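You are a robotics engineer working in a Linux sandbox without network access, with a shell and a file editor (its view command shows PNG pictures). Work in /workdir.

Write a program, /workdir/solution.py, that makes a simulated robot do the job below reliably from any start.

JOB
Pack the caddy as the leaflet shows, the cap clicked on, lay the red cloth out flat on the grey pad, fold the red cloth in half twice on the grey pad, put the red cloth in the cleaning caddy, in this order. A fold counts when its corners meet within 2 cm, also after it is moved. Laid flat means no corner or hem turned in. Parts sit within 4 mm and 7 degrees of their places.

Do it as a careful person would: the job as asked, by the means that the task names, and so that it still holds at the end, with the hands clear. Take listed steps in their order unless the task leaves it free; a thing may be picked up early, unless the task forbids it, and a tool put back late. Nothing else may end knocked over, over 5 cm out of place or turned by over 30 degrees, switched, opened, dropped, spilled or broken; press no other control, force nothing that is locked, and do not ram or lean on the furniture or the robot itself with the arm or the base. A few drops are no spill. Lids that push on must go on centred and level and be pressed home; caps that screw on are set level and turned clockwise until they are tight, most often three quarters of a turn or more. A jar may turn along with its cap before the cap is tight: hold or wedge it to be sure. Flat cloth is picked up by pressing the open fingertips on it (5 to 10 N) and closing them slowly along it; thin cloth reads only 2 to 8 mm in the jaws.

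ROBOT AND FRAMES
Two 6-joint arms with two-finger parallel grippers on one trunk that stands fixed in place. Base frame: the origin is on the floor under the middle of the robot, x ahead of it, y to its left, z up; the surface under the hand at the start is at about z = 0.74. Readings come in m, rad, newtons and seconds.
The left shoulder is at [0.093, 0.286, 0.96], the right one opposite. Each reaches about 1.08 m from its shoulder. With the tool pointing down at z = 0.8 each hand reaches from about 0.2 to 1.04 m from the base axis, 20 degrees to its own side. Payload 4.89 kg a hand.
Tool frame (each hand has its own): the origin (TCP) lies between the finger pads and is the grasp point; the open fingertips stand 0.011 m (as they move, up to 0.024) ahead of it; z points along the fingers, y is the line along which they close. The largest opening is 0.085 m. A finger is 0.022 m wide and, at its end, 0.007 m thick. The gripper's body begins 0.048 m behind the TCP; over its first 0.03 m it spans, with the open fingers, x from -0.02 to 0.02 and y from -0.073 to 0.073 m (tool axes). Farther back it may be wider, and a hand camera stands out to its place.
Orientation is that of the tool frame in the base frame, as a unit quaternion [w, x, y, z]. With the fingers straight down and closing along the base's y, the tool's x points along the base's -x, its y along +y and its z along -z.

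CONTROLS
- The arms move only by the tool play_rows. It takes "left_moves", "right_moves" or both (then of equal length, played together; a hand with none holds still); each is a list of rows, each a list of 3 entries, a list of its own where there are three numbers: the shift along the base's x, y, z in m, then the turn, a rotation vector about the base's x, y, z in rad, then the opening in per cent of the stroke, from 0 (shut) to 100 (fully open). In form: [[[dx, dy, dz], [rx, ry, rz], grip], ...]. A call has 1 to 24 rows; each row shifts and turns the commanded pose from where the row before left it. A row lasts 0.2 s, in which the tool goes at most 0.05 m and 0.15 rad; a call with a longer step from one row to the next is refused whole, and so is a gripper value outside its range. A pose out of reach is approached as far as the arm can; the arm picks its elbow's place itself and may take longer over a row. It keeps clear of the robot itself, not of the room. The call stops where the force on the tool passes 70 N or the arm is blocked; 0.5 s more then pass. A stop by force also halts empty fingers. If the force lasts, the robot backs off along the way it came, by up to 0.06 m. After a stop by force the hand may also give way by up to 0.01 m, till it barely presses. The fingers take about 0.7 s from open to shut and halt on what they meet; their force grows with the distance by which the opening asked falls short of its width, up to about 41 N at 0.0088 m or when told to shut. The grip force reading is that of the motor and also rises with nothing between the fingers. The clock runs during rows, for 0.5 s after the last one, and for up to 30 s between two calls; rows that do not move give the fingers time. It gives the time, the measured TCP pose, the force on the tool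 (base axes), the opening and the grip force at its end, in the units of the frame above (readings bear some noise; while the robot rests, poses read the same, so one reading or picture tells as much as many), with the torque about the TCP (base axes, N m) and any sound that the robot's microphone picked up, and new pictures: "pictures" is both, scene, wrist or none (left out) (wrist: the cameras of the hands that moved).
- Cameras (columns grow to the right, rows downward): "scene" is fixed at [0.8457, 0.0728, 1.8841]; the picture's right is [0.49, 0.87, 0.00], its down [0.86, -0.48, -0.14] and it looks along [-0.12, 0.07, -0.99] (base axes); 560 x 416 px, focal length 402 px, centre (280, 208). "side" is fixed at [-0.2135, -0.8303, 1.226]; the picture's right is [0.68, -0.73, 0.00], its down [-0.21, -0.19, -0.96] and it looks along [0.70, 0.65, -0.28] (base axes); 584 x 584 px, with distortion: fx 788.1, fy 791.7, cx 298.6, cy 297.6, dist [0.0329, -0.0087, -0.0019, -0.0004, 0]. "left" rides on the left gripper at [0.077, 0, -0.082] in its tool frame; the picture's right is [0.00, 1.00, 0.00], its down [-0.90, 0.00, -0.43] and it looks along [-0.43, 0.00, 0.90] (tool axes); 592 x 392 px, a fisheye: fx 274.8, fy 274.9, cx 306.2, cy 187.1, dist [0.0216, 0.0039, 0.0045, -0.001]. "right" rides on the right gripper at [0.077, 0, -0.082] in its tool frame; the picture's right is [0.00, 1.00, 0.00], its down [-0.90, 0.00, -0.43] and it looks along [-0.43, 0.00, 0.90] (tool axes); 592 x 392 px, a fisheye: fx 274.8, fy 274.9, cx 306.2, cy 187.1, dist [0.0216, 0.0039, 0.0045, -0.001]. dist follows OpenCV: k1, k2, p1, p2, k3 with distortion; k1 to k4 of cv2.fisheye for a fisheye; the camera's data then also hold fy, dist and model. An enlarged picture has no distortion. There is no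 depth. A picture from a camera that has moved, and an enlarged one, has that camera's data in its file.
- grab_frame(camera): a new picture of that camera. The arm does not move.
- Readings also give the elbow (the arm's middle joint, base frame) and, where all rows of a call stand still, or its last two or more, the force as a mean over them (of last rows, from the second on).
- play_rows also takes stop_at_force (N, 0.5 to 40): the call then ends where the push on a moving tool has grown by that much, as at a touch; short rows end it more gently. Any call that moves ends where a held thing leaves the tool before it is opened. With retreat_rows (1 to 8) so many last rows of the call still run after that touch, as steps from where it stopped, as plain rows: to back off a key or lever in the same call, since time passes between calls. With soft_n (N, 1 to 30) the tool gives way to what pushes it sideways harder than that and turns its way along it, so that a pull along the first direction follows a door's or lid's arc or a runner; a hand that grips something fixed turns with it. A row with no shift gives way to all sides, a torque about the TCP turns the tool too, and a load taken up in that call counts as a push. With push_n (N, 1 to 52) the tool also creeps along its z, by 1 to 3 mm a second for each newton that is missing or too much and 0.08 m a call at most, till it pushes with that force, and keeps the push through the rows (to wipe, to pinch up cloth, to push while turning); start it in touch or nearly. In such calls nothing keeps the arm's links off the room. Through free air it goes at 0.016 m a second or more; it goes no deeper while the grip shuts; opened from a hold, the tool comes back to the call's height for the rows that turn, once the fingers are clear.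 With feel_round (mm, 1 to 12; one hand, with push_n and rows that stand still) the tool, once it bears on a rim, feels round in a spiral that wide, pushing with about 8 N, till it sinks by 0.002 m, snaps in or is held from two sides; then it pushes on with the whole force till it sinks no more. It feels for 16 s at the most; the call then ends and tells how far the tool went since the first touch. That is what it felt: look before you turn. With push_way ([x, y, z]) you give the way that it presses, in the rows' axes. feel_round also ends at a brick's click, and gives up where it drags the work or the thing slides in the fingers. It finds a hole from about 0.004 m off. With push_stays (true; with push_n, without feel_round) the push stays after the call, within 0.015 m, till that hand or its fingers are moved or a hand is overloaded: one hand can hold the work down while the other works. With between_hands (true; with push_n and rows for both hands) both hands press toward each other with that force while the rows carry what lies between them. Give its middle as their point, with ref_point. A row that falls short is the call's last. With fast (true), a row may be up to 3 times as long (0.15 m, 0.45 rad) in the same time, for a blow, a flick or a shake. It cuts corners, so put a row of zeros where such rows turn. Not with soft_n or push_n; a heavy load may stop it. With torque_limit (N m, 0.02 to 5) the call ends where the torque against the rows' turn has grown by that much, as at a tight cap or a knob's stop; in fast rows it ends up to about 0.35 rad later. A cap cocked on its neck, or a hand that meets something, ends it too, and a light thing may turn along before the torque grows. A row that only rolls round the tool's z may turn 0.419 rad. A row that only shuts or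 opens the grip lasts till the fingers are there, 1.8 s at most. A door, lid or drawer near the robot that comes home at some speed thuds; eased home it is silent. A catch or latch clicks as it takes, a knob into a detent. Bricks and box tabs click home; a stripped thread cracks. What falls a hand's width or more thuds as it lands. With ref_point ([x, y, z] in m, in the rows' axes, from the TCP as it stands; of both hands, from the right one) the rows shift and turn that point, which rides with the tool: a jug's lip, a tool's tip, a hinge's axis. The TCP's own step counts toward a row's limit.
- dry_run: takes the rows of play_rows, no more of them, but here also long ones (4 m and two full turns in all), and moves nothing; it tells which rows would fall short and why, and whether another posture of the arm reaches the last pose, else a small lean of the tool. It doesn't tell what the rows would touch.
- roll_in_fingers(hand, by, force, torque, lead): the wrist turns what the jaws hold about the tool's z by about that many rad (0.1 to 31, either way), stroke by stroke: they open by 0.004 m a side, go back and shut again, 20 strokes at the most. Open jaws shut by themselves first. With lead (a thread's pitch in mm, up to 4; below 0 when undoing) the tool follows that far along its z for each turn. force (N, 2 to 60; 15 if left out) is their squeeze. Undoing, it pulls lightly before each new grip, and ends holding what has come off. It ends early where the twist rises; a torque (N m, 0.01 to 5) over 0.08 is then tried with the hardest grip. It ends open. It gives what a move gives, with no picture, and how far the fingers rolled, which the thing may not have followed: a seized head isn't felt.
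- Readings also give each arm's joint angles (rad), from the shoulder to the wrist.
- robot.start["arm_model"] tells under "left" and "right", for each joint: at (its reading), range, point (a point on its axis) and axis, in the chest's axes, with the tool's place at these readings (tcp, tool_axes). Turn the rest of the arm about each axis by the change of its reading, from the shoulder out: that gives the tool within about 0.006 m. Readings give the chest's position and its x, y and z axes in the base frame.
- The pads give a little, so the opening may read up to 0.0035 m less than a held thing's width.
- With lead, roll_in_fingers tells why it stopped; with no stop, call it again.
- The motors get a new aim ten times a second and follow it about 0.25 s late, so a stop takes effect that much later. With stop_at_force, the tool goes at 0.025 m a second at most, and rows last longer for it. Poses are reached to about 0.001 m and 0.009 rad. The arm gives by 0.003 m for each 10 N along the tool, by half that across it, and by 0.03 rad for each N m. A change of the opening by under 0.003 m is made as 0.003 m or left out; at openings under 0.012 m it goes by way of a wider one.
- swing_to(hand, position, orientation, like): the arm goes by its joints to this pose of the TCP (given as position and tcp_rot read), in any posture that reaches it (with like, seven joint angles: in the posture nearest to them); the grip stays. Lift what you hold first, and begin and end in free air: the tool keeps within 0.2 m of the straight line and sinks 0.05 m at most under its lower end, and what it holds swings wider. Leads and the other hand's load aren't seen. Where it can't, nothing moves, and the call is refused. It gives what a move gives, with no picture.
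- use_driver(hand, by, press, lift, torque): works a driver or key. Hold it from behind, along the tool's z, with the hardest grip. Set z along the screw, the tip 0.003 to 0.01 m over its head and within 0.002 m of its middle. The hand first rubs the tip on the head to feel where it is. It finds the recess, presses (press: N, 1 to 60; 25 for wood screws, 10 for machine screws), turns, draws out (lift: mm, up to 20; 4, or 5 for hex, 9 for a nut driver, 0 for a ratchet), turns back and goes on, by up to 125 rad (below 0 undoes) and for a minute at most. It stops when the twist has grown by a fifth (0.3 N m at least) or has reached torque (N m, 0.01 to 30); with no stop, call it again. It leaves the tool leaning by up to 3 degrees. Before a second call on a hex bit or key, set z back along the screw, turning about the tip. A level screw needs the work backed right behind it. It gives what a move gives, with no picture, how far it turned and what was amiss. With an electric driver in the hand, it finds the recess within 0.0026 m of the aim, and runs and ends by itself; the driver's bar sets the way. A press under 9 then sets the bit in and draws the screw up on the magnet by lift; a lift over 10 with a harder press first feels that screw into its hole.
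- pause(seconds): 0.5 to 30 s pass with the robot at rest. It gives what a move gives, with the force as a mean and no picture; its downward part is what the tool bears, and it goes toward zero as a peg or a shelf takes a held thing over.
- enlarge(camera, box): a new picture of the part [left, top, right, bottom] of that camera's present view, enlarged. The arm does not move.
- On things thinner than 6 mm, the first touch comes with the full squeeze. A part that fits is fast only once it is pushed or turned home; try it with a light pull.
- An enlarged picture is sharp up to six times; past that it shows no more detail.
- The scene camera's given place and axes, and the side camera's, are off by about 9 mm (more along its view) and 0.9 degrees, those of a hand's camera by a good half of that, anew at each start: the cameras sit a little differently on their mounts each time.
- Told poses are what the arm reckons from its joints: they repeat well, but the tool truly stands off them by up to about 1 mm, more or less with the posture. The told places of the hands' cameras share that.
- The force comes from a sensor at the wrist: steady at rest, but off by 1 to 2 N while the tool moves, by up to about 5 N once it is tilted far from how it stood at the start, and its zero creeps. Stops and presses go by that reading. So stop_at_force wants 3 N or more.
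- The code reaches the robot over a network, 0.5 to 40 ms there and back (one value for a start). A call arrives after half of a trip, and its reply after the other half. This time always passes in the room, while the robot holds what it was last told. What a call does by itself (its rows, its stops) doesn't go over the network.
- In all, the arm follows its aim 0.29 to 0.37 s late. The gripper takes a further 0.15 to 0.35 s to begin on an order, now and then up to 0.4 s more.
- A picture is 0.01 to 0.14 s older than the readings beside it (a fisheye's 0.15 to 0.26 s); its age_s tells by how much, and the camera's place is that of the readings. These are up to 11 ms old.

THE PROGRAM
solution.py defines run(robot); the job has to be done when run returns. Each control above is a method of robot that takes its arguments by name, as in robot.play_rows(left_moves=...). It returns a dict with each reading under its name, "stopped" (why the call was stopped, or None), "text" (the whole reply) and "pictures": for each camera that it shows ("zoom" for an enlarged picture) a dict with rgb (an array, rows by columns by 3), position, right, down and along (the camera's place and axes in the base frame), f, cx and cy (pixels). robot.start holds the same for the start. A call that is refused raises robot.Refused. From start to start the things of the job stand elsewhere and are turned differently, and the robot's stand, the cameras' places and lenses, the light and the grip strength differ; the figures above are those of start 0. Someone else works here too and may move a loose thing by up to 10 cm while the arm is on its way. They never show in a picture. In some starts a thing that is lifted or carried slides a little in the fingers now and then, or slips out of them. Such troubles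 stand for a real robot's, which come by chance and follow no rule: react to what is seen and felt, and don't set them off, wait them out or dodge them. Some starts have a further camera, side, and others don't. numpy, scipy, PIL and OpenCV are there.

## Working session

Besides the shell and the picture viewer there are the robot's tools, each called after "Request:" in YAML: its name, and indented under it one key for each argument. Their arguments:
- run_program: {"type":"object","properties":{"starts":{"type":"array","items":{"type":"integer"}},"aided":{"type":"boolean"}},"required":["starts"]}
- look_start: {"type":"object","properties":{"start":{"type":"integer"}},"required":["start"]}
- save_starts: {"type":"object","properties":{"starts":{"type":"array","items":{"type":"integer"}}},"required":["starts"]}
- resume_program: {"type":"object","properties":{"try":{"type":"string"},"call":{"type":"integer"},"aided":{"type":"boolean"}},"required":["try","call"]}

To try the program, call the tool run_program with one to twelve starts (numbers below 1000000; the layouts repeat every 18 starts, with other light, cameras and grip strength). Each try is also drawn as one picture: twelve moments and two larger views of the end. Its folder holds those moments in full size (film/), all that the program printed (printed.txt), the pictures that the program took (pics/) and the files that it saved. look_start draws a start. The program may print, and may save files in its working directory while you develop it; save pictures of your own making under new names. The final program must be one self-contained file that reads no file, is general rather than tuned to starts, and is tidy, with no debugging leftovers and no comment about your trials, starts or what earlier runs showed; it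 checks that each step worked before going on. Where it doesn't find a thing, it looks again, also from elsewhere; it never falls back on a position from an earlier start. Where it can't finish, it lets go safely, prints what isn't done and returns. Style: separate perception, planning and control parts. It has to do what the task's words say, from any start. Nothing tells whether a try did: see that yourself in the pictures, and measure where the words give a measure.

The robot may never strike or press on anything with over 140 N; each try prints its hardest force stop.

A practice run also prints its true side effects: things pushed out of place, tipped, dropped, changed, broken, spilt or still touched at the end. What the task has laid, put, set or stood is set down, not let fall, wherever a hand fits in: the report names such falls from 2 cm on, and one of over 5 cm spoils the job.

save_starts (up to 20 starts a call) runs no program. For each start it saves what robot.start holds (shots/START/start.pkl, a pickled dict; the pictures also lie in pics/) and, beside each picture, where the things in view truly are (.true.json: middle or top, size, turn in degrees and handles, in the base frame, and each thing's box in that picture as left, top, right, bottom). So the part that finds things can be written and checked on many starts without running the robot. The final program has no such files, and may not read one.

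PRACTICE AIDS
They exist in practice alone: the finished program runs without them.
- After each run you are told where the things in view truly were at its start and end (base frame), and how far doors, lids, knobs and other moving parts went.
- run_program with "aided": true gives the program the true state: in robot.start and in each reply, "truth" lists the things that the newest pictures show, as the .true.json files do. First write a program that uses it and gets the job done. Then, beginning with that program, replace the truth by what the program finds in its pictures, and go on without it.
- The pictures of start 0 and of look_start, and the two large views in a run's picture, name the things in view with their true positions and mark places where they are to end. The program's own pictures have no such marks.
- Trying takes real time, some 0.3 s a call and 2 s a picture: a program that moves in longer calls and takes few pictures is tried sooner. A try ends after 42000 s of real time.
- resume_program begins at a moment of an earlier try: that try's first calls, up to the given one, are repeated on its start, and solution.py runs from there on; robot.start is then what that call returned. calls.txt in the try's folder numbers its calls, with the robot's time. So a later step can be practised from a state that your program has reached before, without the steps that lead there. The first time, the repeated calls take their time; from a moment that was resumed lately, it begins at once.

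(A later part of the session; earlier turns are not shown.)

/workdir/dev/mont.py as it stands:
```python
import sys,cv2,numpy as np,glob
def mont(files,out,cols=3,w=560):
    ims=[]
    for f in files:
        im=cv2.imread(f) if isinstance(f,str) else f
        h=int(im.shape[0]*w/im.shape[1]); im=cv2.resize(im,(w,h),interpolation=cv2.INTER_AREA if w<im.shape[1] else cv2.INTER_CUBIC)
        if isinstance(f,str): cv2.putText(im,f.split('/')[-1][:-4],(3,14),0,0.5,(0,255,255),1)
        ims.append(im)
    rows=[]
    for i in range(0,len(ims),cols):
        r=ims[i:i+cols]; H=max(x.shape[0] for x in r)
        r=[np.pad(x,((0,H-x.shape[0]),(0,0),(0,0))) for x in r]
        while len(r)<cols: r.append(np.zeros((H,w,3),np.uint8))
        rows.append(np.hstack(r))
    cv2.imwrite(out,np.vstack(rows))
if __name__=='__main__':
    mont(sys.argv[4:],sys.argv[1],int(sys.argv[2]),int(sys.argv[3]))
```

View /workdir/v/a.png

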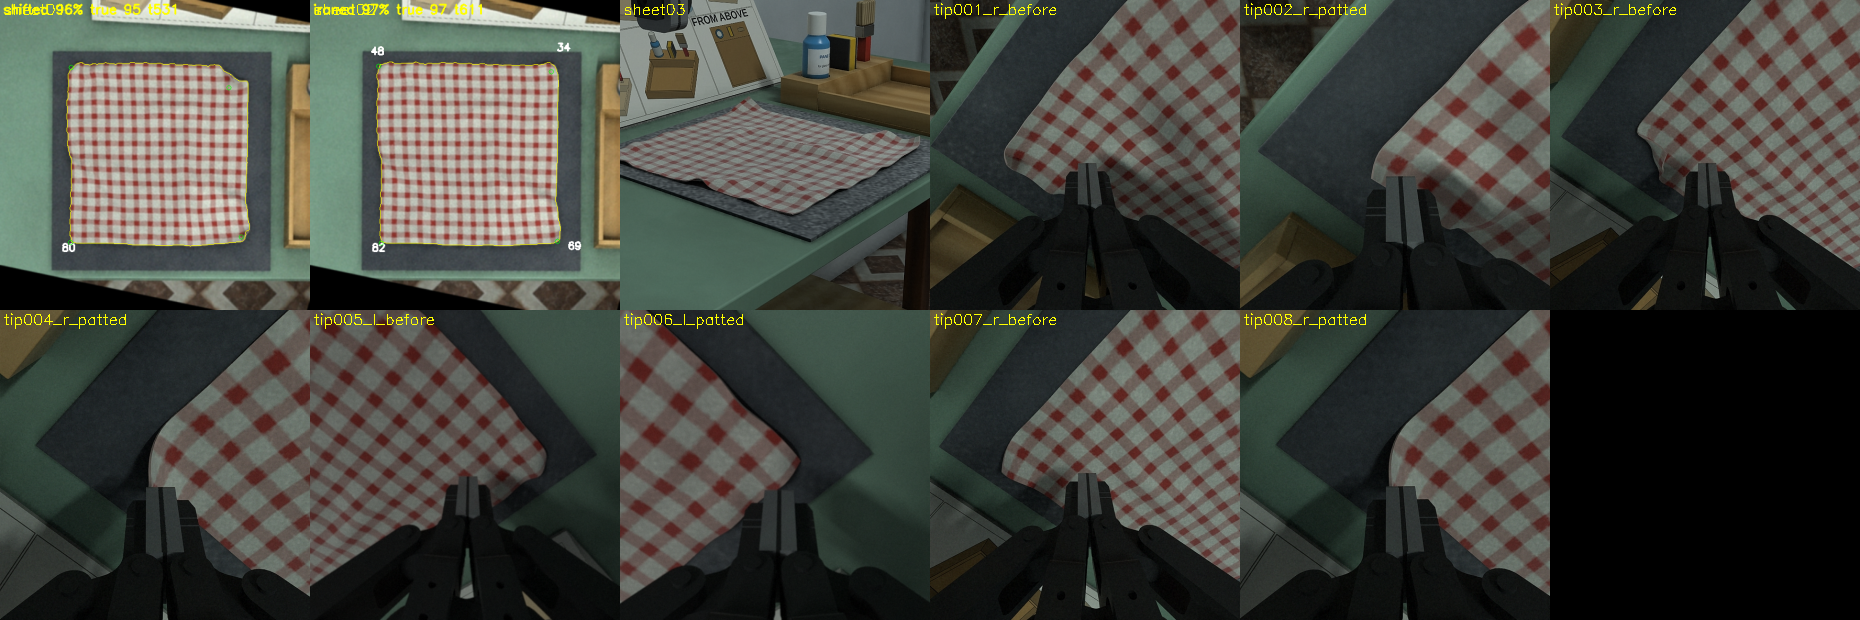

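```bash
cd /workdir/dev; ls -la . src; wc -l src/*.py; cat build.py mk.py ed.py see.sh
```

```text
.:
total 256
drwxr-xr-x 4 agent agent   4096 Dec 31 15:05 .
drwxr-xr-x 8 agent agent   4096 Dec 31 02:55 ..
-rw-r--r-- 1 agent agent    445 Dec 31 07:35 b1.py
-rw-r--r-- 1 agent agent   1668 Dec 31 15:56 b2.py
-rw-r--r-- 1 agent agent   3143 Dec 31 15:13 b3.py
-rw-r--r-- 1 agent agent    430 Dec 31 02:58 build.py
-rw-r--r-- 1 agent agent   8706 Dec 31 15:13 dbg.py
-rw-r--r-- 1 agent agent   1199 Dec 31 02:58 e1.py
-rw-r--r-- 1 agent agent   1667 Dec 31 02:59 e2.py
-rw-r--r-- 1 agent agent   1555 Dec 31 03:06 e3.py
-rw-r--r-- 1 agent agent   1436 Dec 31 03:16 e4.py
-rw-r--r-- 1 agent agent   1260 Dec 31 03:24 e5.py
-rw-r--r-- 1 agent agent   2754 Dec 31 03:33 e6.py
-rw-r--r-- 1 agent agent    425 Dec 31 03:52 e7.py
-rw-r--r-- 1 agent agent   3527 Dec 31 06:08 e8.py
-rw-r--r-- 1 agent agent    343 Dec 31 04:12 ed.py
-rw-r--r-- 1 agent agent 108291 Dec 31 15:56 lib.py
-rw-r--r-- 1 agent agent    545 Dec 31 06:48 mk.py
-rw-r--r-- 1 agent agent    797 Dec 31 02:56 mont.py
-rwxr-xr-x 1 agent agent    262 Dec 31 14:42 see.sh
drwxr-xr-x 2 agent agent   4096 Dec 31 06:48 src
drwxr-xr-x 2 agent agent   4096 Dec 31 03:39 t
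-rw-r--r-- 1 agent agent   1737 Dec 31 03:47 t_bot.py
-rw-r--r-- 1 agent agent    473 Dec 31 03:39 t_cal.py
-rw-r--r-- 1 agent agent   1014 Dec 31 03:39 t_col.py
-rw-r--r-- 1 agent agent    599 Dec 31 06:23 t_end.py
-rw-r--r-- 1 agent agent    410 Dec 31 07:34 t_heaps.py
-rw-r--r-- 1 agent agent    282 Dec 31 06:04 t_held.py
-rw-r--r-- 1 agent agent    864 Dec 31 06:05 t_inhand.py
-rw-r--r-- 1 agent agent    793 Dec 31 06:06 t_inhand2.py
-rw-r--r-- 1 agent agent   2446 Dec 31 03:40 t_meas.py
-rw-r--r-- 1 agent agent   1445 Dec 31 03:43 t_parts.py
-rw-r--r-- 1 agent agent   2246 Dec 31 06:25 t_plan.py
-rw-r--r-- 1 agent agent   1369 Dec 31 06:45 t_sheet.py
-rw-r--r-- 1 agent agent   2226 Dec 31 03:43 tools.py
-rw-r--r-- 1 agent agent   3049 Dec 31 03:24 x_cloth.py

src:
total 140
drwxr-xr-x 2 agent agent  4096 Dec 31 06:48 .
drwxr-xr-x 4 agent agent  4096 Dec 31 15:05 ..
-rw-r--r-- 1 agent agent   536 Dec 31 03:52 00_head.py
-rw-r--r-- 1 agent agent  3740 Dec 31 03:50 10_geom.py
-rw-r--r-- 1 agent agent  7882 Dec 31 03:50 20_camera.py
-rw-r--r-- 1 agent agent  6217 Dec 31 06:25 25_edges.py
-rw-r--r-- 1 agent agent  9024 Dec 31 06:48 30_fixtures.py
-rw-r--r-- 1 agent agent 13867 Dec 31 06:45 35_parts.py
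-rw-r--r-- 1 agent agent  7448 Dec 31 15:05 40_cloth.py
-rw-r--r-- 1 agent agent  5958 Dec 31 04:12 50_kin.py
-rw-r--r-- 1 agent agent  5773 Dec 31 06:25 55_room.py
-rw-r--r-- 1 agent agent  7509 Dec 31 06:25 57_grasps.py
-rw-r--r-- 1 agent agent  7461 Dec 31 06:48 60_holds.py
-rw-r--r-- 1 agent agent  6837 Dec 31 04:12 70_ctl.py
-rw-r--r-- 1 agent agent 11642 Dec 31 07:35 72_survey.py
-rw-r--r-- 1 agent agent  9219 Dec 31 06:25 75_pack.py
-rw-r--r-- 1 agent agent  5150 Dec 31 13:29 80_fold.py
    26 src/00_head.py
   110 src/10_geom.py
   181 src/20_camera.py
   137 src/25_edges.py
   180 src/30_fixtures.py
   256 src/35_parts.py
   136 src/40_cloth.py
   125 src/50_kin.py
   121 src/55_room.py
   146 src/57_grasps.py
   149 src/60_holds.py
   137 src/70_ctl.py
   225 src/72_survey.py
   194 src/75_pack.py
   109 src/80_fold.py
  2232 total
import glob,sys,os
D=os.path.dirname(os.path.abspath(__file__))
def source(): return "\n\n".join(open(f).read().rstrip()+"\n" for f in sorted(glob.glob(D+'/src/*.py')))
if __name__=='__main__':
    s=source()
    open(D+'/lib.py','w').write(s)
    for extra in sys.argv[1:]:
        s+="\n\n"+open(extra).read()
    compile(s,'solution.py','exec')
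    open(D+'/../solution.py','w').write(s)
    print(len(s.splitlines()),'lines')
"""mk.py run cp body.py : build a resumable test"""
import sys,pickle,subprocess
d=open(f'/workdir/runs/{sys.argv[1]}/cp_{sys.argv[2]}.pkl','rb').read()
body=open(sys.argv[3]).read()
open('/tmp/body.py','w').write('CP=%r\n'%d+'''
def run(robot):
    open('cp.pkl','wb').write(CP)
    try:
        room, rig, survey = resumed(robot, 'cp.pkl'); LIMIT[0] = rig.reading['time_s'] + 500
        body(rig, room, survey)
    except Exception:
        log(traceback.format_exc())
'''+body)
subprocess.run(['python3','build.py','dbg.py','/tmp/body.py'])
def sub(f,a,b):
    f='/workdir/dev/src/'+f if '/' not in f else f
    s=open(f).read(); assert s.count(a)==1,(f,a,s.count(a)); open(f,'w').write(s.replace(a,b))
def between(f,a,b,new):
    f='/workdir/dev/src/'+f if '/' not in f else f
    s=open(f).read(); i=s.index(a); j=s.index(b,i+1) if b else len(s); open(f,'w').write(s[:i]+new+s[j:])
#!/bin/bash
# see.sh run [cols width]
cd /workdir; rm -f v/a.png; grep -v '^    t\|^overview\|^    [a-z~]\|^     ' runs/$1/log.txt | cut -c1-${W:-260}
python3 dev/mont.py v/a.png ${2:-5} ${3:-370} $(ls -tr runs/$1/tip*.png runs/$1/sheet*.png 2>/dev/null | sort)
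```

```bash
cd /workdir/dev; cat src/00_head.py src/10_geom.py src/20_camera.py src/40_cloth.py
```

```text
"""Pack the cleaning caddy, then spread, fold and stow the red cloth."""

import copy
import functools
import heapq
import itertools
import math

import cv2
import numpy as np
from scipy import ndimage
from scipy.spatial import ConvexHull
from scipy.spatial.distance import cdist
from scipy.spatial.transform import Rotation

HANDS = ("left", "right")
STROKE = 0.085
UP = np.array([0.0, 0.0, 1.0])


class Trouble(Exception):
    """A step cannot go on as planned."""


class Stopped(Trouble):
    """The robot ended a motion early."""
# ======================================================================================
# Geometry
# ======================================================================================

def unit(v):
    v = np.asarray(v, float)
    return v / max(np.linalg.norm(v), 1e-12)


def turn(vector):
    """Rotation matrix of a rotation vector."""
    return cv2.Rodrigues(np.asarray(vector, float))[0]


def turn_between(a, b):
    """Rotation vector, in base axes, that takes orientation a to orientation b."""
    return Rotation.from_matrix(b @ a.T).as_rotvec()


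def wrap(angle, period=2 * math.pi):
    return (angle + period / 2) % period - period / 2


def heading(angle):
    return np.array([math.cos(angle), math.sin(angle), 0.0])


def bearing(v):
    return math.atan2(v[1], v[0])


def at_height(point, z):
    return np.array([point[0], point[1], z], float)


def tool_axes(yaw=0.0, lean=0.0):
    """Fingers down and closing across the heading yaw, leaning toward it by lean."""
    return turn(UP * yaw) @ turn([0.0, -lean, 0.0]) @ np.diag([-1.0, 1.0, -1.0])


class Pose:
    """A position p and an orientation R."""

    def __init__(self, p, R=None):
        self.p = np.array(p, float)
        self.R = np.eye(3) if R is None else np.array(R, float)

    def __matmul__(self, other):
        return Pose(self.p + self.R @ other.p, self.R @ other.R)

    def inverse(self):
        return Pose(-self.R.T @ self.p, self.R.T)

    def apply(self, points):
        return np.asarray(points, float) @ self.R.T + self.p

    def shifted(self, shift):
        return Pose(self.p + shift, self.R)

    def raised(self, height):
        return self.shifted(UP * height)

    def nudged(self, change):
        """Shifted by change[:3] and turned by change[3:], both in the parent's axes."""
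        return Pose(self.p + change[:3], turn(change[3:6]) @ self.R)

    def toward(self, other, part):
        return Pose(self.p + part * (other.p - self.p),
                    turn(part * turn_between(self.R, other.R)) @ self.R)


class Box:
    """An obstacle; a round one is a cylinder about its own z."""

    def __init__(self, pose, size, is_round=False):
        self.pose, self.half, self.round = pose, np.array(size, float) / 2, is_round


class Boxes:
    """Several boxes, stacked so that many points are tested at once."""

    def __init__(self, boxes):
        self.p = np.reshape([b.pose.p for b in boxes], (-1, 3))
        self.R = np.reshape([b.pose.R for b in boxes], (-1, 3, 3))
        self.half = np.reshape([b.half for b in boxes], (-1, 3))
        self.round = np.array([b.round for b in boxes], bool)

    def local(self, points):
        return (np.reshape(points, (1, -1, 3)) - self.p[:, None]) @ self.R

    def distances(self, points):
        """From each point to the nearest box; below zero inside."""
        local = np.abs(self.local(points))
        local[self.round, :, 0] = np.linalg.norm(local[self.round, :, :2], axis=-1)
        local[self.round, :, 1] = 0.0
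        beyond = local - self.half[:, None]
        return (np.linalg.norm(np.maximum(beyond, 0), axis=-1)
                + np.minimum(beyond.max(-1), 0)).min(0, initial=1.0)

    def gap(self, balls):
        return float((self.distances(balls[:, :3]) - balls[:, 3]).min())

    def hide(self, eye, points):
        """Which of the points lie inside a box, or behind one as seen from the eye."""
        start = self.local(eye)
        way = self.local(points) - start
        way[np.abs(way) < 1e-9] = 1e-9
        a, b = ((side * self.half[:, None] - start) / way for side in (1, -1))
        enters, leaves = np.minimum(a, b).max(-1), np.maximum(a, b).min(-1)
        return ((enters < np.minimum(leaves, 1.0)) & (leaves > 0)).any(0)
# ======================================================================================
# Perception: cameras and colours
# ======================================================================================

TABLE_COLOUR = np.array([0.775, 1.0, 0.865], np.float32)


def colour_gains(rgb):
    """Channel gains that take a camera's colour cast out, judged by the green table."""
    pixels = cv2.blur(rgb, (5, 5)).reshape(-1, 3).astype(float) + 1
    green = pixels[(pixels[:, 1] > 1.13 * pixels[:, 0]) & (pixels[:, 1] > 1.04 * pixels[:, 2])
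                   & (pixels[:, 1] > 25)]
    if len(green) < 500:
        return np.ones(3, np.float32)
    return (TABLE_COLOUR / np.median(green / green[:, 1:2], axis=0)).astype(np.float32)


class Lens:
    """Maps between pixels and rays in the camera's own axes."""

    def __init__(self, picture):
        self.f = np.array([picture["f"], picture.get("fy", picture["f"])], float)
        self.centre = np.array([picture["cx"], picture["cy"]], float) - 0.5
        self.fisheye = picture.get("model") == "fisheye"
        self.dist = np.asarray(picture.get("dist", np.zeros(5)), float)
        self.size = np.array(picture["rgb"].shape[1::-1])

    def pixels(self, local):
        x, y, z = local[..., 0], local[..., 1], local[..., 2]
        k = self.dist
        if self.fisheye:
            r = np.maximum(np.hypot(x, y), 1e-9)
            a = np.arctan2(r, z)
            s = a * a
            scale = a * (1 + s * (k[0] + s * (k[1] + s * (k[2] + s * k[3])))) / r
            u, v = x * scale, y * scale
        else:
            z = np.maximum(z, 1e-4)
            u, v = x / z, y / z
            if k.any():
                s = np.minimum(u * u + v * v, 1.0)
                radial = 1 + s * (k[0] + s * (k[1] + s * k[4]))
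                u, v = (u * radial + 2 * k[2] * u * v + k[3] * (s + 2 * u * u),
                        v * radial + 2 * k[3] * u * v + k[2] * (s + 2 * v * v))
        return np.stack([u, v], -1) * self.f + self.centre

    def rays(self, pixels):
        pixels = np.asarray(pixels, float)
        flat = np.ascontiguousarray(pixels.reshape(-1, 1, 2))
        K = np.array([[self.f[0], 0, self.centre[0]], [0, self.f[1], self.centre[1]], [0, 0, 1]])
        undistort = cv2.fisheye.undistortPoints if self.fisheye else cv2.undistortPoints
        rays = np.column_stack([undistort(flat, K, self.dist)[:, 0], np.ones(len(flat))])
        rays /= np.linalg.norm(rays, axis=1, keepdims=True)
        return rays.reshape(pixels.shape[:-1] + (3,))


def told_pose(picture):
    axes = np.column_stack([picture["right"], picture["down"], picture["along"]])
    return Pose(picture["position"], Rotation.from_matrix(axes).as_matrix())


class Camera:
    """What is known of one camera: its lens, its colour cast and how it sits on its mount."""

    def __init__(self, name, picture, tool=None):
        self.name = name
        self.lens = Lens(picture)
        self.gains = colour_gains(picture["rgb"])
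        self.mount = told_pose(picture) if tool is None else tool.inverse() @ told_pose(picture)
        self.correction = Pose(np.zeros(3))


class View:
    """One picture, with the balls of the arms that may hide things in it."""

    def __init__(self, camera, picture, blockers=None):
        self.camera = camera
        self.lens = Lens(picture)
        self.told = told_pose(picture)
        self.rgb = picture["rgb"].astype(np.float32) * camera.gains
        self.blockers = np.zeros((0, 4)) if blockers is None else blockers
        self.screens = Boxes([])
        self.colours = Colours(cv2.GaussianBlur(self.rgb, (0, 0), 1.0))

    def behind(self, boxes):
        """The same view, in which what these boxes cover counts as hidden."""
        view = copy.copy(self)
        view.screens = Boxes(boxes)
        return view

    @property
    def pose(self):
        return self.told @ self.camera.correction

    def project(self, points):
        pose = self.pose
        return self.lens.pixels((np.asarray(points, float) - pose.p) @ pose.R)

    def rays(self, pixels):
        return self.lens.rays(pixels) @ self.pose.R.T

    def on_level(self, pixels, z):
        """Where the pixels' rays meet the level plane at height z."""
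        rays, eye = self.rays(pixels), self.pose.p
        return eye + rays * ((z - eye[2]) / np.minimum(rays[..., 2], -1e-3))[..., None]

    def pixel_size(self, point):
        return np.linalg.norm(point - self.pose.p) / self.lens.f[0]

    def frames(self, points, margin=2.0):
        px = self.project(points)
        inside = ((px > margin) & (px < self.lens.size - 1 - margin)).all(-1)
        if self.lens.fisheye:
            inside &= np.linalg.norm(px - self.lens.centre, axis=-1) < 1.03 * self.lens.f[0]
        return inside

    def shows(self, points, margin=2.0):
        """Which of the points lie in the picture and are not hidden."""
        points = np.asarray(points, float)
        eye = self.pose.p
        reach = np.linalg.norm(points - eye, axis=1)
        balls = self.blockers[:, :3] - eye
        along = (points - eye) / reach[:, None] @ balls.T
        hit = (((balls ** 2).sum(1) - along ** 2 < self.blockers[:, 3] ** 2)
               & (along > 0) & (along < reach[:, None]))
        return self.frames(points, margin) & ~hit.any(1) & ~self.screens.hide(eye, points)

    def sample(self, pixels, image=None):
        """The picture's values at a two-dimensional array of pixels."""
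        pixels = np.asarray(pixels, np.float32)
        return cv2.remap(self.rgb if image is None else image, pixels[..., 0], pixels[..., 1],
                         cv2.INTER_LINEAR)


class Colours:
    """Masks of the colours that occur, by hue alone where that tells them apart."""

    def __init__(self, rgb):
        logs = np.log(rgb + 2.0)
        red, blue = logs[..., 0] - logs[..., 1], logs[..., 2] - logs[..., 1]
        self.level = rgb.mean(-1)
        self.redness = red
        self.green = (red < -0.15) & (red > -0.5) & (blue < -0.05) & (blue > -0.3)
        self.blue = (blue > 0.12) & (red < -0.35)
        self.yellow = (blue < -0.85) & (red > 0.0)
        self.wood = (red > 0.06) & (red < 0.5) & (blue < -0.22) & (blue > -0.85)
        self.red = (red > 0.6) & (blue > -0.3)
        self.pink = (red > 0.17) & (blue > -0.2)
        self.grey = (np.abs(red + 0.01) < 0.13) & (blue > -0.11) & (blue < 0.25)
        ground = np.median(self.level[self.green]) if self.green.sum() > 50 else self.level.mean()
        self.white = self.grey & (self.level > 1.05 * ground)
        self.dark = self.grey & ~self.white


class Plan:
    """A square grid on a level plane, onto which pictures are laid as seen from above."""

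    def __init__(self, centre, size, step):
        counts = np.round(np.broadcast_to(size, 2) / step).astype(int)
        self.step, self.z = step, centre[2]
        self.origin = np.array(centre[:2]) - (counts - 1) * step / 2
        self.cells = np.stack(np.meshgrid(np.arange(counts[0]), np.arange(counts[1])), -1)
        self.points = self.point(self.cells)

    def point(self, cells):
        flat = self.origin + np.asarray(cells, float) * self.step
        return np.concatenate([flat, np.full(flat.shape[:-1] + (1,), self.z)], -1)

    def cell(self, points):
        return (np.asarray(points)[..., :2] - self.origin) / self.step

    def picture(self, view):
        blur = 0.4 * self.step / view.pixel_size(self.points.mean((0, 1)))
        image = cv2.GaussianBlur(view.rgb, (0, 0), blur) if blur > 0.4 else view.rgb
        return view.sample(view.project(self.points), image)

    def seen(self, view):
        """Mask of the cells that the view shows."""
        coarse = self.points[::6, ::6]
        shown = view.shows(coarse.reshape(-1, 3)).reshape(coarse.shape[:2])
        return np.repeat(np.repeat(shown, 6, 0), 6, 1)[:self.points.shape[0], :self.points.shape[1]]
# ======================================================================================
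# Perception: the cloth
# ======================================================================================

CLOTH_SIDE = 0.296


def disc(radius):
    return cv2.getStructuringElement(cv2.MORPH_ELLIPSE, (2 * radius + 1,) * 2)


class Corner:
    """A corner of the cloth's outline; likeness tells (0 to 1) how like a hemmed corner it looks."""

    def __init__(self, point, sides, likeness=0.0):
        self.p, self.sides, self.likeness = point, sides, likeness
        self.out = -unit(sides[0] + sides[1])


class Sheet:
    """The cloth as one view shows it, laid onto a level plane."""

    STEP = 0.001

    def __init__(self, view, centre, size, table):
        self.plan = Plan(centre, size, self.STEP)
        self.rgb = cv2.GaussianBlur(self.plan.picture(view), (0, 0), 0.8)
        self.colours = Colours(self.rgb)
        self.seen = self.plan.seen(view) & within(table, self.plan.points, -0.004)
        self.mask = self.segment()
        self.area = self.mask.sum() * self.STEP ** 2
        self.outline, self.corners = np.zeros((0, 3)), []
        if self.area:
            contour = cv2.findContours(self.mask, cv2.RETR_EXTERNAL, cv2.CHAIN_APPROX_NONE)[0][0]
            self.outline = self.evenly(self.plan.point(contour[:, 0]))
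            self.corners = self.find_corners()

    def segment(self):
        """The checks that are red or pink, and the white ones among and beside them."""
        colours = self.colours
        pink = cv2.morphologyEx((colours.pink & self.seen).astype(np.uint8), cv2.MORPH_OPEN, disc(1))
        labels, count = ndimage.label(cv2.morphologyEx(pink, cv2.MORPH_CLOSE, disc(10)))
        sizes = np.bincount(labels.ravel(), minlength=2)[1:]
        if sizes.max() * self.STEP ** 2 < 0.001:
            return np.zeros_like(pink)
        core = ndimage.binary_fill_holes(labels == 1 + sizes.argmax()).astype(np.uint8)
        weight = (core & pink).astype(np.float32)
        red = self.rgb[..., 0]
        usual = cv2.blur(red * weight, (61, 61)) / (cv2.blur(weight, (61, 61)) + 1e-6)
        white = ((red > 0.72 * usual) & (colours.redness > -0.1) & ~colours.wood & ~colours.yellow
                 & (cv2.dilate(core, disc(22)) > 0) & self.seen)
        mask = cv2.morphologyEx((white | (weight > 0)).astype(np.uint8), cv2.MORPH_OPEN, disc(1))
        mask = cv2.morphologyEx(mask | cv2.erode(core, disc(5)), cv2.MORPH_CLOSE, disc(2))
        labels, _ = ndimage.label(mask)
        return ndimage.binary_fill_holes(
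            labels == 1 + np.bincount(labels.ravel())[1:].argmax()).astype(np.uint8)

    def evenly(self, points):
        """A closed line, smoothed, counterclockwise and with a point for each millimetre."""
        points = ndimage.gaussian_filter1d(points, 1.2, axis=0, mode="wrap")
        if np.cross(points - points.mean(0), np.roll(points, -1, 0) - points)[:, 2].sum() < 0:
            points = points[::-1]
        points = np.vstack([points, points[:1]])
        run = np.append(0.0, np.cumsum(np.linalg.norm(np.diff(points, axis=0), axis=1)))
        return np.column_stack([np.interp(np.arange(0, run[-1], self.STEP), run, c) for c in points.T])

    def find_corners(self):
        line = self.outline
        ahead, behind = np.roll(line, -16, 0) - line, line - np.roll(line, 16, 0)
        bend = np.arctan2(np.cross(behind, ahead)[:, 2], (behind * ahead).sum(1))
        peaks = np.flatnonzero((bend == ndimage.maximum_filter1d(bend, 21, mode="wrap")) & (bend > 0.6))
        return [self.corner_at(index) for index in peaks]

    def corner_at(self, index):
        """The corner at this point of the outline, judged by its angle, its edges and the checks."""
        tip, sides, ragged = self.outline[index], [], 0.0
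        for way in (1, -1):
            edge = self.outline[(index + way * np.arange(4, 30)) % len(self.outline)]
            _, spread, axes = np.linalg.svd(edge - edge.mean(0), full_matrices=False)
            sides.append(axes[0] * np.sign(axes[0] @ (edge[-1] - edge[0])))
            ragged = max(ragged, spread[1] / math.sqrt(len(edge)))
        corner = Corner(tip, sides)
        skew = math.acos(np.clip(sides[0] @ sides[1], -1, 1)) - math.pi / 2
        corner.likeness = math.exp(-(skew / 0.45) ** 2 - (ragged / 0.002) ** 2) * self.squareness(corner)
        corner.debug = (skew, ragged, self.squareness(corner))  #D
        return corner

    def squareness(self, corner):
        """0 to 1: how well the checks inside a corner run along both of its edges."""
        steps = np.arange(0.003, 0.036, 0.0015)
        points = (corner.p + steps[:, None, None] * corner.sides[0] + steps[None, :, None] * corner.sides[1])
        cells = self.plan.cell(points).astype(np.float32)
        patch = np.log(cv2.remap(self.rgb[..., 1], cells[..., 0], cells[..., 1], cv2.INTER_LINEAR) + 2)
        return float(2 * math.sqrt(patch.mean(0).var() * patch.mean(1).var()) / (patch.var() + 1e-9))

    def extent(self, point, out, width=0.008):
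        """How far the cloth reaches beyond a point, along a strip; None where its end is not seen."""
        steps = np.arange(-0.03, 0.03, self.STEP)
        strip = (point + steps[:, None, None] * out
                 + np.linspace(-width, width, 5)[:, None] * np.cross(UP, out))
        cells = np.clip(self.plan.cell(strip).round().astype(int), 0, len(self.mask) - 1)
        covered = np.flatnonzero(self.mask[cells[..., 1], cells[..., 0]].any(1))
        if len(covered) and covered[-1] < len(steps) - 4:
            if self.seen[cells[covered[-1] + 3, :, 1], cells[covered[-1] + 3, :, 0]].all():
                return steps[covered[-1]]
        return None


class Quad:
    """Four straight edges fitted to a sheet's outline; edge i runs from corner i to the next."""

    def __init__(self, sheet):
        line = sheet.outline
        middle, _, angle = cv2.minAreaRect((1000 * line[:, :2]).astype(np.float32))
        middle = at_height(np.array(middle) / 1000, sheet.plan.z)
        self.outs, offsets = [], []
        for quarter in range(4):
            out = heading(wrap(math.radians(angle), math.pi / 2) + quarter * math.pi / 2)
            depth, across = (line - middle) @ out, (line - middle) @ np.cross(UP, out)
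            near = (depth > 0.6 * depth.max()) & (np.abs(across) < 0.85 * np.abs(across).max())
            depth, across, weights = depth[near], across[near], np.ones(near.sum())
            for scale in (0.008, 0.004, 0.002, 0.002):
                slope, offset = np.polyfit(across, depth, 1, w=weights)
                inside = offset + slope * across - depth
                weights = 1 / (1 + (inside / np.where(inside > 0, scale, 2 * scale)) ** 2)
            self.outs.append(unit(out - slope * np.cross(UP, out)))
            offsets.append(self.outs[-1] @ (middle + offset * out))
        self.corners = np.array([at_height(np.linalg.solve(
            [self.outs[i - 1][:2], self.outs[i][:2]], [offsets[i - 1], offsets[i]]), middle[2])
            for i in range(4)])
        self.middle = self.corners.mean(0)
        self.lengths = np.linalg.norm(np.roll(self.corners, -1, 0) - self.corners, axis=1)
        self.blunt = cdist(self.corners, line).min(1)
        inside = np.array(offsets) - line @ np.transpose(self.outs)
        self.dents = np.array([inside[inside.argmin(1) == i, i].max(initial=0.0) for i in range(4)])
        self.bulge = -inside.min()
```

```bash
cd /workdir/dev; cat src/60_holds.py src/70_ctl.py
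```

```text
# ======================================================================================
# Planning: pinches of the cloth, and the ways along which it is carried
# ======================================================================================

SIDES = {"left": 1.0, "right": -1.0}
PINCH_HOVER = 0.05


class Hold:
    """Where a hand's fingertips are, the hand's yaw, and its tilt as a rotation vector."""

    def __init__(self, point, yaw, tilt=(0.0, 0.0, 0.0)):
        self.p, self.yaw, self.tilt = np.array(point, float), yaw, np.array(tilt, float)

    def shifted(self, shift):
        return Hold(self.p + shift, self.yaw, self.tilt)

    def toward(self, other, part):
        return Hold(self.p + part * (other.p - self.p), self.yaw + part * (other.yaw - self.yaw),
                    self.tilt + part * (other.tilt - self.tilt))

    def pose(self, tilt=0.0):
        R = turn(self.tilt + tilt) @ tool_axes(self.yaw)
        return Pose(self.p - finger_reach(0.0) * R[:, 2] + 0.009 * abs(R[2, 0]) * UP, R)


class Pinch:
    """How the open fingers are set on a corner: their middle this far inside it, closing along it."""

    def __init__(self, corner, inset, gap):
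        self.corner, self.inset, self.gap = corner, inset, gap
        self.p = corner.p - inset * corner.out


class ClothPlanner:
    """Finds postures in which the hands hold the cloth, clear of the room and of each other."""

    def __init__(self, arms, room):
        self.arms, self.room = arms, room
        self.boxes = Boxes(room.boxes(cloth=False))

    def options(self, hand, point, yaw, gap):
        """(cost, hold, balls) for each lean about the closing line that the hand can take here."""
        arm, options = self.arms[hand], []
        for lean in np.arange(-0.72, 0.73, 0.08):
            hold = Hold(point, yaw, -lean * heading(yaw + math.pi / 2))
            pose = hold.pose()
            if arm.reaches(pose, 0.012) and arm.reaches(pose.raised(PINCH_HOVER), 0.006):
                balls = arm.balls(pose, gap)
                free = self.boxes.gap(balls)
                if free > 0.004:
                    options.append((3 * lean ** 2 + 40 * max(0.015 - free, 0.0), hold, balls))
        return sorted(options, key=lambda option: option[0])

    @staticmethod
    def together(options):
        """The cheapest of the hands' options that leave room for each other: its cost and holds."""
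        for choice in sorted(itertools.product(*options.values()), key=lambda c: sum(o[0] for o in c)):
            if len(choice) == 1 or ball_gap(choice[0][2], choice[1][2]) > 0.014:
                return sum(o[0] for o in choice), {h: o[1] for h, o in zip(options, choice)}
        return np.inf, None

    def moves(self, pinches, ends, swings):
        """Ways to pinch, turn the hands by the swings and let go at the ends; the cheapest first."""
        ways = []
        for skew in (0.0, 0.3, 0.6):
            yaws = {h: [bearing(pinch.corner.out) + side + askew for side in (math.pi / 2, -math.pi / 2)
                        for askew in {skew, -skew, 0.0}] for h, pinch in pinches.items()}
            first, last = {}, {}
            for hand, pinch in pinches.items():
                arm = self.arms[hand]
                yaws[hand] = [y for y in yaws[hand] if abs(
                    arm.roll(Hold(pinch.p, y).pose()) - swings[hand]
                    + wrap(arm.outward(ends[hand]) - arm.outward(pinch.p))) < arm.roll_limit - 0.3]
                for yaw in yaws[hand]:
                    first[hand, yaw] = self.options(hand, pinch.p, yaw, pinch.gap)
                    last[hand, yaw] = self.options(hand, ends[hand], yaw + swings[hand], pinch.gap)
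            for choice in itertools.product(*yaws.values()):
                (a, start), (b, end) = (self.together({h: table[h, y] for h, y in zip(yaws, choice)})
                                        for table in (first, last))
                if start and end:
                    askew = sum(abs(math.sin(y - bearing(pinches[h].corner.out) + math.pi / 2))
                                for h, y in zip(yaws, choice))
                    ways.append((a + b + 2 * askew, start, end))
            if ways:
                break
        return sorted(ways, key=lambda way: way[0])

    def poses(self, holds):
        """Poses for these holds, leaning as little more as reach and room demand."""
        middle = np.mean([hold.p for hold in holds.values()], axis=0)
        for apart in np.arange(0.0, 0.7, 0.06):
            poses = {}
            for hand, hold in holds.items():
                arm = self.arms[hand]
                aside = apart * np.cross(UP, unit(at_height(hold.p - middle, 0.0)))
                outward = np.cross(heading(arm.outward(hold.p)), UP)
                leaning = (hold.pose(aside + lean * outward) for lean in np.arange(0.0, 1.2, 0.03))
                poses[hand] = next((pose for pose in leaning if arm.reaches(pose, 0.005)), None)
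                if poses[hand] is None:
                    raise Trouble("the %s hand does not reach where the cloth has to go" % hand)
            balls = [self.arms[h].balls(pose, 0.0) for h, pose in poses.items()]
            if min(map(self.boxes.gap, balls)) < 0.002:
                break
            if len(balls) == 1 or ball_gap(*balls) > 0.012:
                return poses
        raise Trouble("the hands have no room to carry the cloth")

    def path(self, course, count):
        """For each hand, poses along a course, which gives the hands' holds from 0 to 1."""
        steps = [self.poses(course(t)) for t in np.arange(1, count + 1) / count]
        return {hand: [step[hand] for step in steps] for hand in steps[0]}


def wheeling(start, end, rise=lambda t: t):
    """The course on which two hands go from start to end as if joined by a rod."""
    (a, b), (c, d) = ([holds[h].p for h in HANDS] for holds in (start, end))
    swing = wrap(bearing(c - d) - bearing(a - b))
    spans = np.linalg.norm((a - b)[:2]), np.linalg.norm((c - d)[:2])

    def course(t):
        half = (spans[0] + t * (spans[1] - spans[0])) / 2 * heading(bearing(a - b) + t * swing)
        middle = (a + b + t * (c + d - a - b)) / 2
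        holds = {h: start[h].toward(end[h], t) for h in HANDS}
        for hand, hold in holds.items():
            hold.p = at_height(middle + SIDES[hand] * half, start[hand].toward(end[hand], rise(t)).p[2])
        return holds
    return course


def arching(start, end, height):
    """The course on which the hands go over from start to end in an arch."""
    return lambda t: {h: start[h].toward(end[h], t).shifted(UP * height * math.sin(math.pi * t))
                      for h in start}


def spreading_pairs(sheet):
    """Pairs of corners by which to lift the cloth, with their promise, the best first."""
    pairs = []
    for a, b in itertools.combinations(sheet.corners, 2):
        span, way = np.linalg.norm(b.p - a.p), unit(b.p - a.p)
        if span < 0.13:
            continue
        along = [math.exp(-(math.acos(min(1.0, max(side @ w for side in c.sides))) / 0.25) ** 2)
                 for c, w in ((a, way), (b, -way))]
        hem = math.exp(-(min(span - 0.285, 0) / 0.06) ** 2 - (max(span - 0.3, 0) / 0.015) ** 2)
        pairs.append((a.likeness * (1 + 1.5 * hem * along[0]) + b.likeness * (1 + 1.5 * hem * along[1])
                      + 3 * min(span, 0.3) - 10 * max(span - 0.32, 0), a, b))
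    return sorted(pairs, key=lambda pair: -pair[0])
# ======================================================================================
# Control: the robot's motions and senses
# ======================================================================================

ROW_SHIFT, ROW_TURN, ROWS_PER_CALL = 0.046, 0.144, 24
PARKING = {"left": Pose([0.45, 0.5, 1.05], tool_axes()), "right": Pose([0.45, -0.5, 1.05], tool_axes())}


def other_hand(hand):
    return HANDS[hand == HANDS[0]]


class Rig:
    """Keeps the newest readings, turns poses into rows and takes the pictures."""

    def __init__(self, robot, room):
        self.robot, self.room = robot, room
        self.reading = robot.start
        chest = np.array(robot.start["chest position"])
        self.arms = {h: ArmModel(robot.start["arm_model"][h], chest) for h in HANDS}
        self.cameras = {name: Camera(name, robot.start["pictures"][name],
                                     self.pose(name) if name in HANDS else None)
                        for name in HANDS + ("scene",)}
        self.asked = {h: self.gap(h) for h in HANDS}
        self.loads = dict.fromkeys(HANDS)
        self.still = True

    def pose(self, hand):
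        w, x, y, z = self.reading[hand + "_tcp_rot"]
        return Pose(self.reading[hand + "_position"], Rotation.from_quat([x, y, z, w]).as_matrix())

    def gap(self, hand):
        return self.reading[hand + "_finger_gap"]

    def force(self, hand):
        return np.array(self.reading[hand + "_wrist_force"])

    def squeeze(self, hand):
        return self.reading[hand + "_grip_force"]

    def heard(self, *sounds):
        return any(line.startswith("heard") and sound in line
                   for line in self.reading["text"].splitlines() for sound in sounds)

    def balls(self, hand):
        return self.arms[hand].balls(self.pose(hand), self.gap(hand))

    def play(self, paths, gaps=None, **options):
        """Plays one row for each pose of the hands' paths; tells whether a touch ended it."""
        count = len(next(iter(paths.values())))
        gaps = {h: np.broadcast_to((gaps or {}).get(h, self.asked[h]), count) for h in paths}
        last = {h: self.pose(h) for h in paths}
        for hand, path in paths.items():
            if not all(self.arms[hand].reaches(pose, 0.001) for pose in path):
                raise Trouble("the %s hand cannot reach along its path" % hand)
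        for first in range(0, count, ROWS_PER_CALL):
            moves = {}
            for hand, path in paths.items():
                rows = []
                for i in range(first, min(first + ROWS_PER_CALL, count)):
                    self.asked[hand] = float(np.clip(gaps[hand][i], 0.0, STROKE))
                    rows.append([(path[i].p - last[hand].p).tolist(),
                                 turn_between(last[hand].R, path[i].R).tolist(),
                                 100.0 * self.asked[hand] / STROKE])
                    last[hand] = path[i]
                moves[hand + "_moves"] = rows
            self.reading, self.still = self.robot.play_rows(**moves, **options), False
            played(self, paths, count, options)  #D
            reason = self.reading["stopped"]
            if reason and ("as much as was asked" in reason
                           or "feel_round" in options and "left the tool" not in reason):
                return True
            if reason:
                raise Stopped(reason)
        return False

    def move(self, goals, gaps=None, step=ROW_SHIFT, **options):
        """Moves the hands together along straight lines through their lists of poses."""
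        goals = {h: [self.pose(h)] + (g if isinstance(g, list) else [g]) for h, g in goals.items()}
        paths = {h: [] for h in goals}
        for leg in range(1, len(next(iter(goals.values())))):
            count = 1
            for poses in goals.values():
                a, b = poses[leg - 1], poses[leg]
                count = max(count, math.ceil(np.linalg.norm(b.p - a.p) / step),
                            math.ceil(np.linalg.norm(turn_between(a.R, b.R)) / ROW_TURN))
            for hand, poses in goals.items():
                paths[hand] += [poses[leg - 1].toward(poses[leg], (i + 1) / count)
                                for i in range(count)]
        return self.play(paths, gaps, **options)

    def grip(self, gaps, rows=1, **options):
        """Takes the fingers to these openings, in so many rows."""
        return self.play({h: [self.pose(h)] * rows for h in gaps},
                         {h: np.linspace(self.asked[h], g, rows + 1)[1:] for h, g in gaps.items()},
                         **options)

    def travel(self, hand, goal, gap=None):
        """Takes the hand, with what it holds, round the obstacles to the goal."""
        widest = max(self.gap(hand), gap or 0.0)
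        route = plan_route(self.arms[hand], self.pose(hand), goal, widest, self.room,
                           self.balls(other_hand(hand)), self.loads[hand])
        self.move({hand: route}, None if gap is None else {hand: gap})

    def park(self, *hands):
        """Takes the hands out of each other's way and out of the scene camera's view."""
        for hand in sorted(hands or HANDS, key=lambda h: self.pose(h).p[0]):
            if np.linalg.norm(self.pose(hand).p - PARKING[hand].p) > 0.01:
                self.travel(hand, PARKING[hand])

    def rest(self, seconds=0.5):
        self.reading, self.still = self.robot.pause(seconds=seconds), True

    def view(self, camera, take, key):
        if not self.still:
            self.rest()
        balls = [self.balls(hand) for hand in HANDS if hand != camera]
        if camera in HANDS:
            tool, own = self.pose(camera), placed_balls(self.pose(camera), self.gap(camera))
            balls.append(own[tool.inverse().apply(own[:, :3])[:, 2] > -0.06])
        blockers = np.vstack(balls) + [0.0, 0.0, 0.0, 0.002]
        reply = take()
        pictured(self, camera, reply)  #D
        return View(self.cameras[camera], reply["pictures"][key], blockers)

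    def look(self, camera):
        return self.view(camera, lambda: self.robot.grab_frame(camera=camera), camera)

    def zoom(self, camera, point, size):
        """An enlarged view that is about this high (m) at the point."""
        own = self.cameras[camera]
        eye = (self.pose(camera) @ own.mount if camera in HANDS else own.mount) @ own.correction
        shape = np.array([1.0, 1.0]) if camera in HANDS else own.lens.size / own.lens.size[1]
        half = min(own.lens.f[0] * math.atan(size / 2 / np.linalg.norm(point - eye.p)), 190.0) * shape
        middle = np.clip(own.lens.pixels(eye.inverse().apply(point)), half, own.lens.size - half)
        box = [int(v) for v in np.concatenate([middle - half, middle + half])]
        return self.view(camera, lambda: self.robot.enlarge(camera=camera, box=box), "zoom")
```

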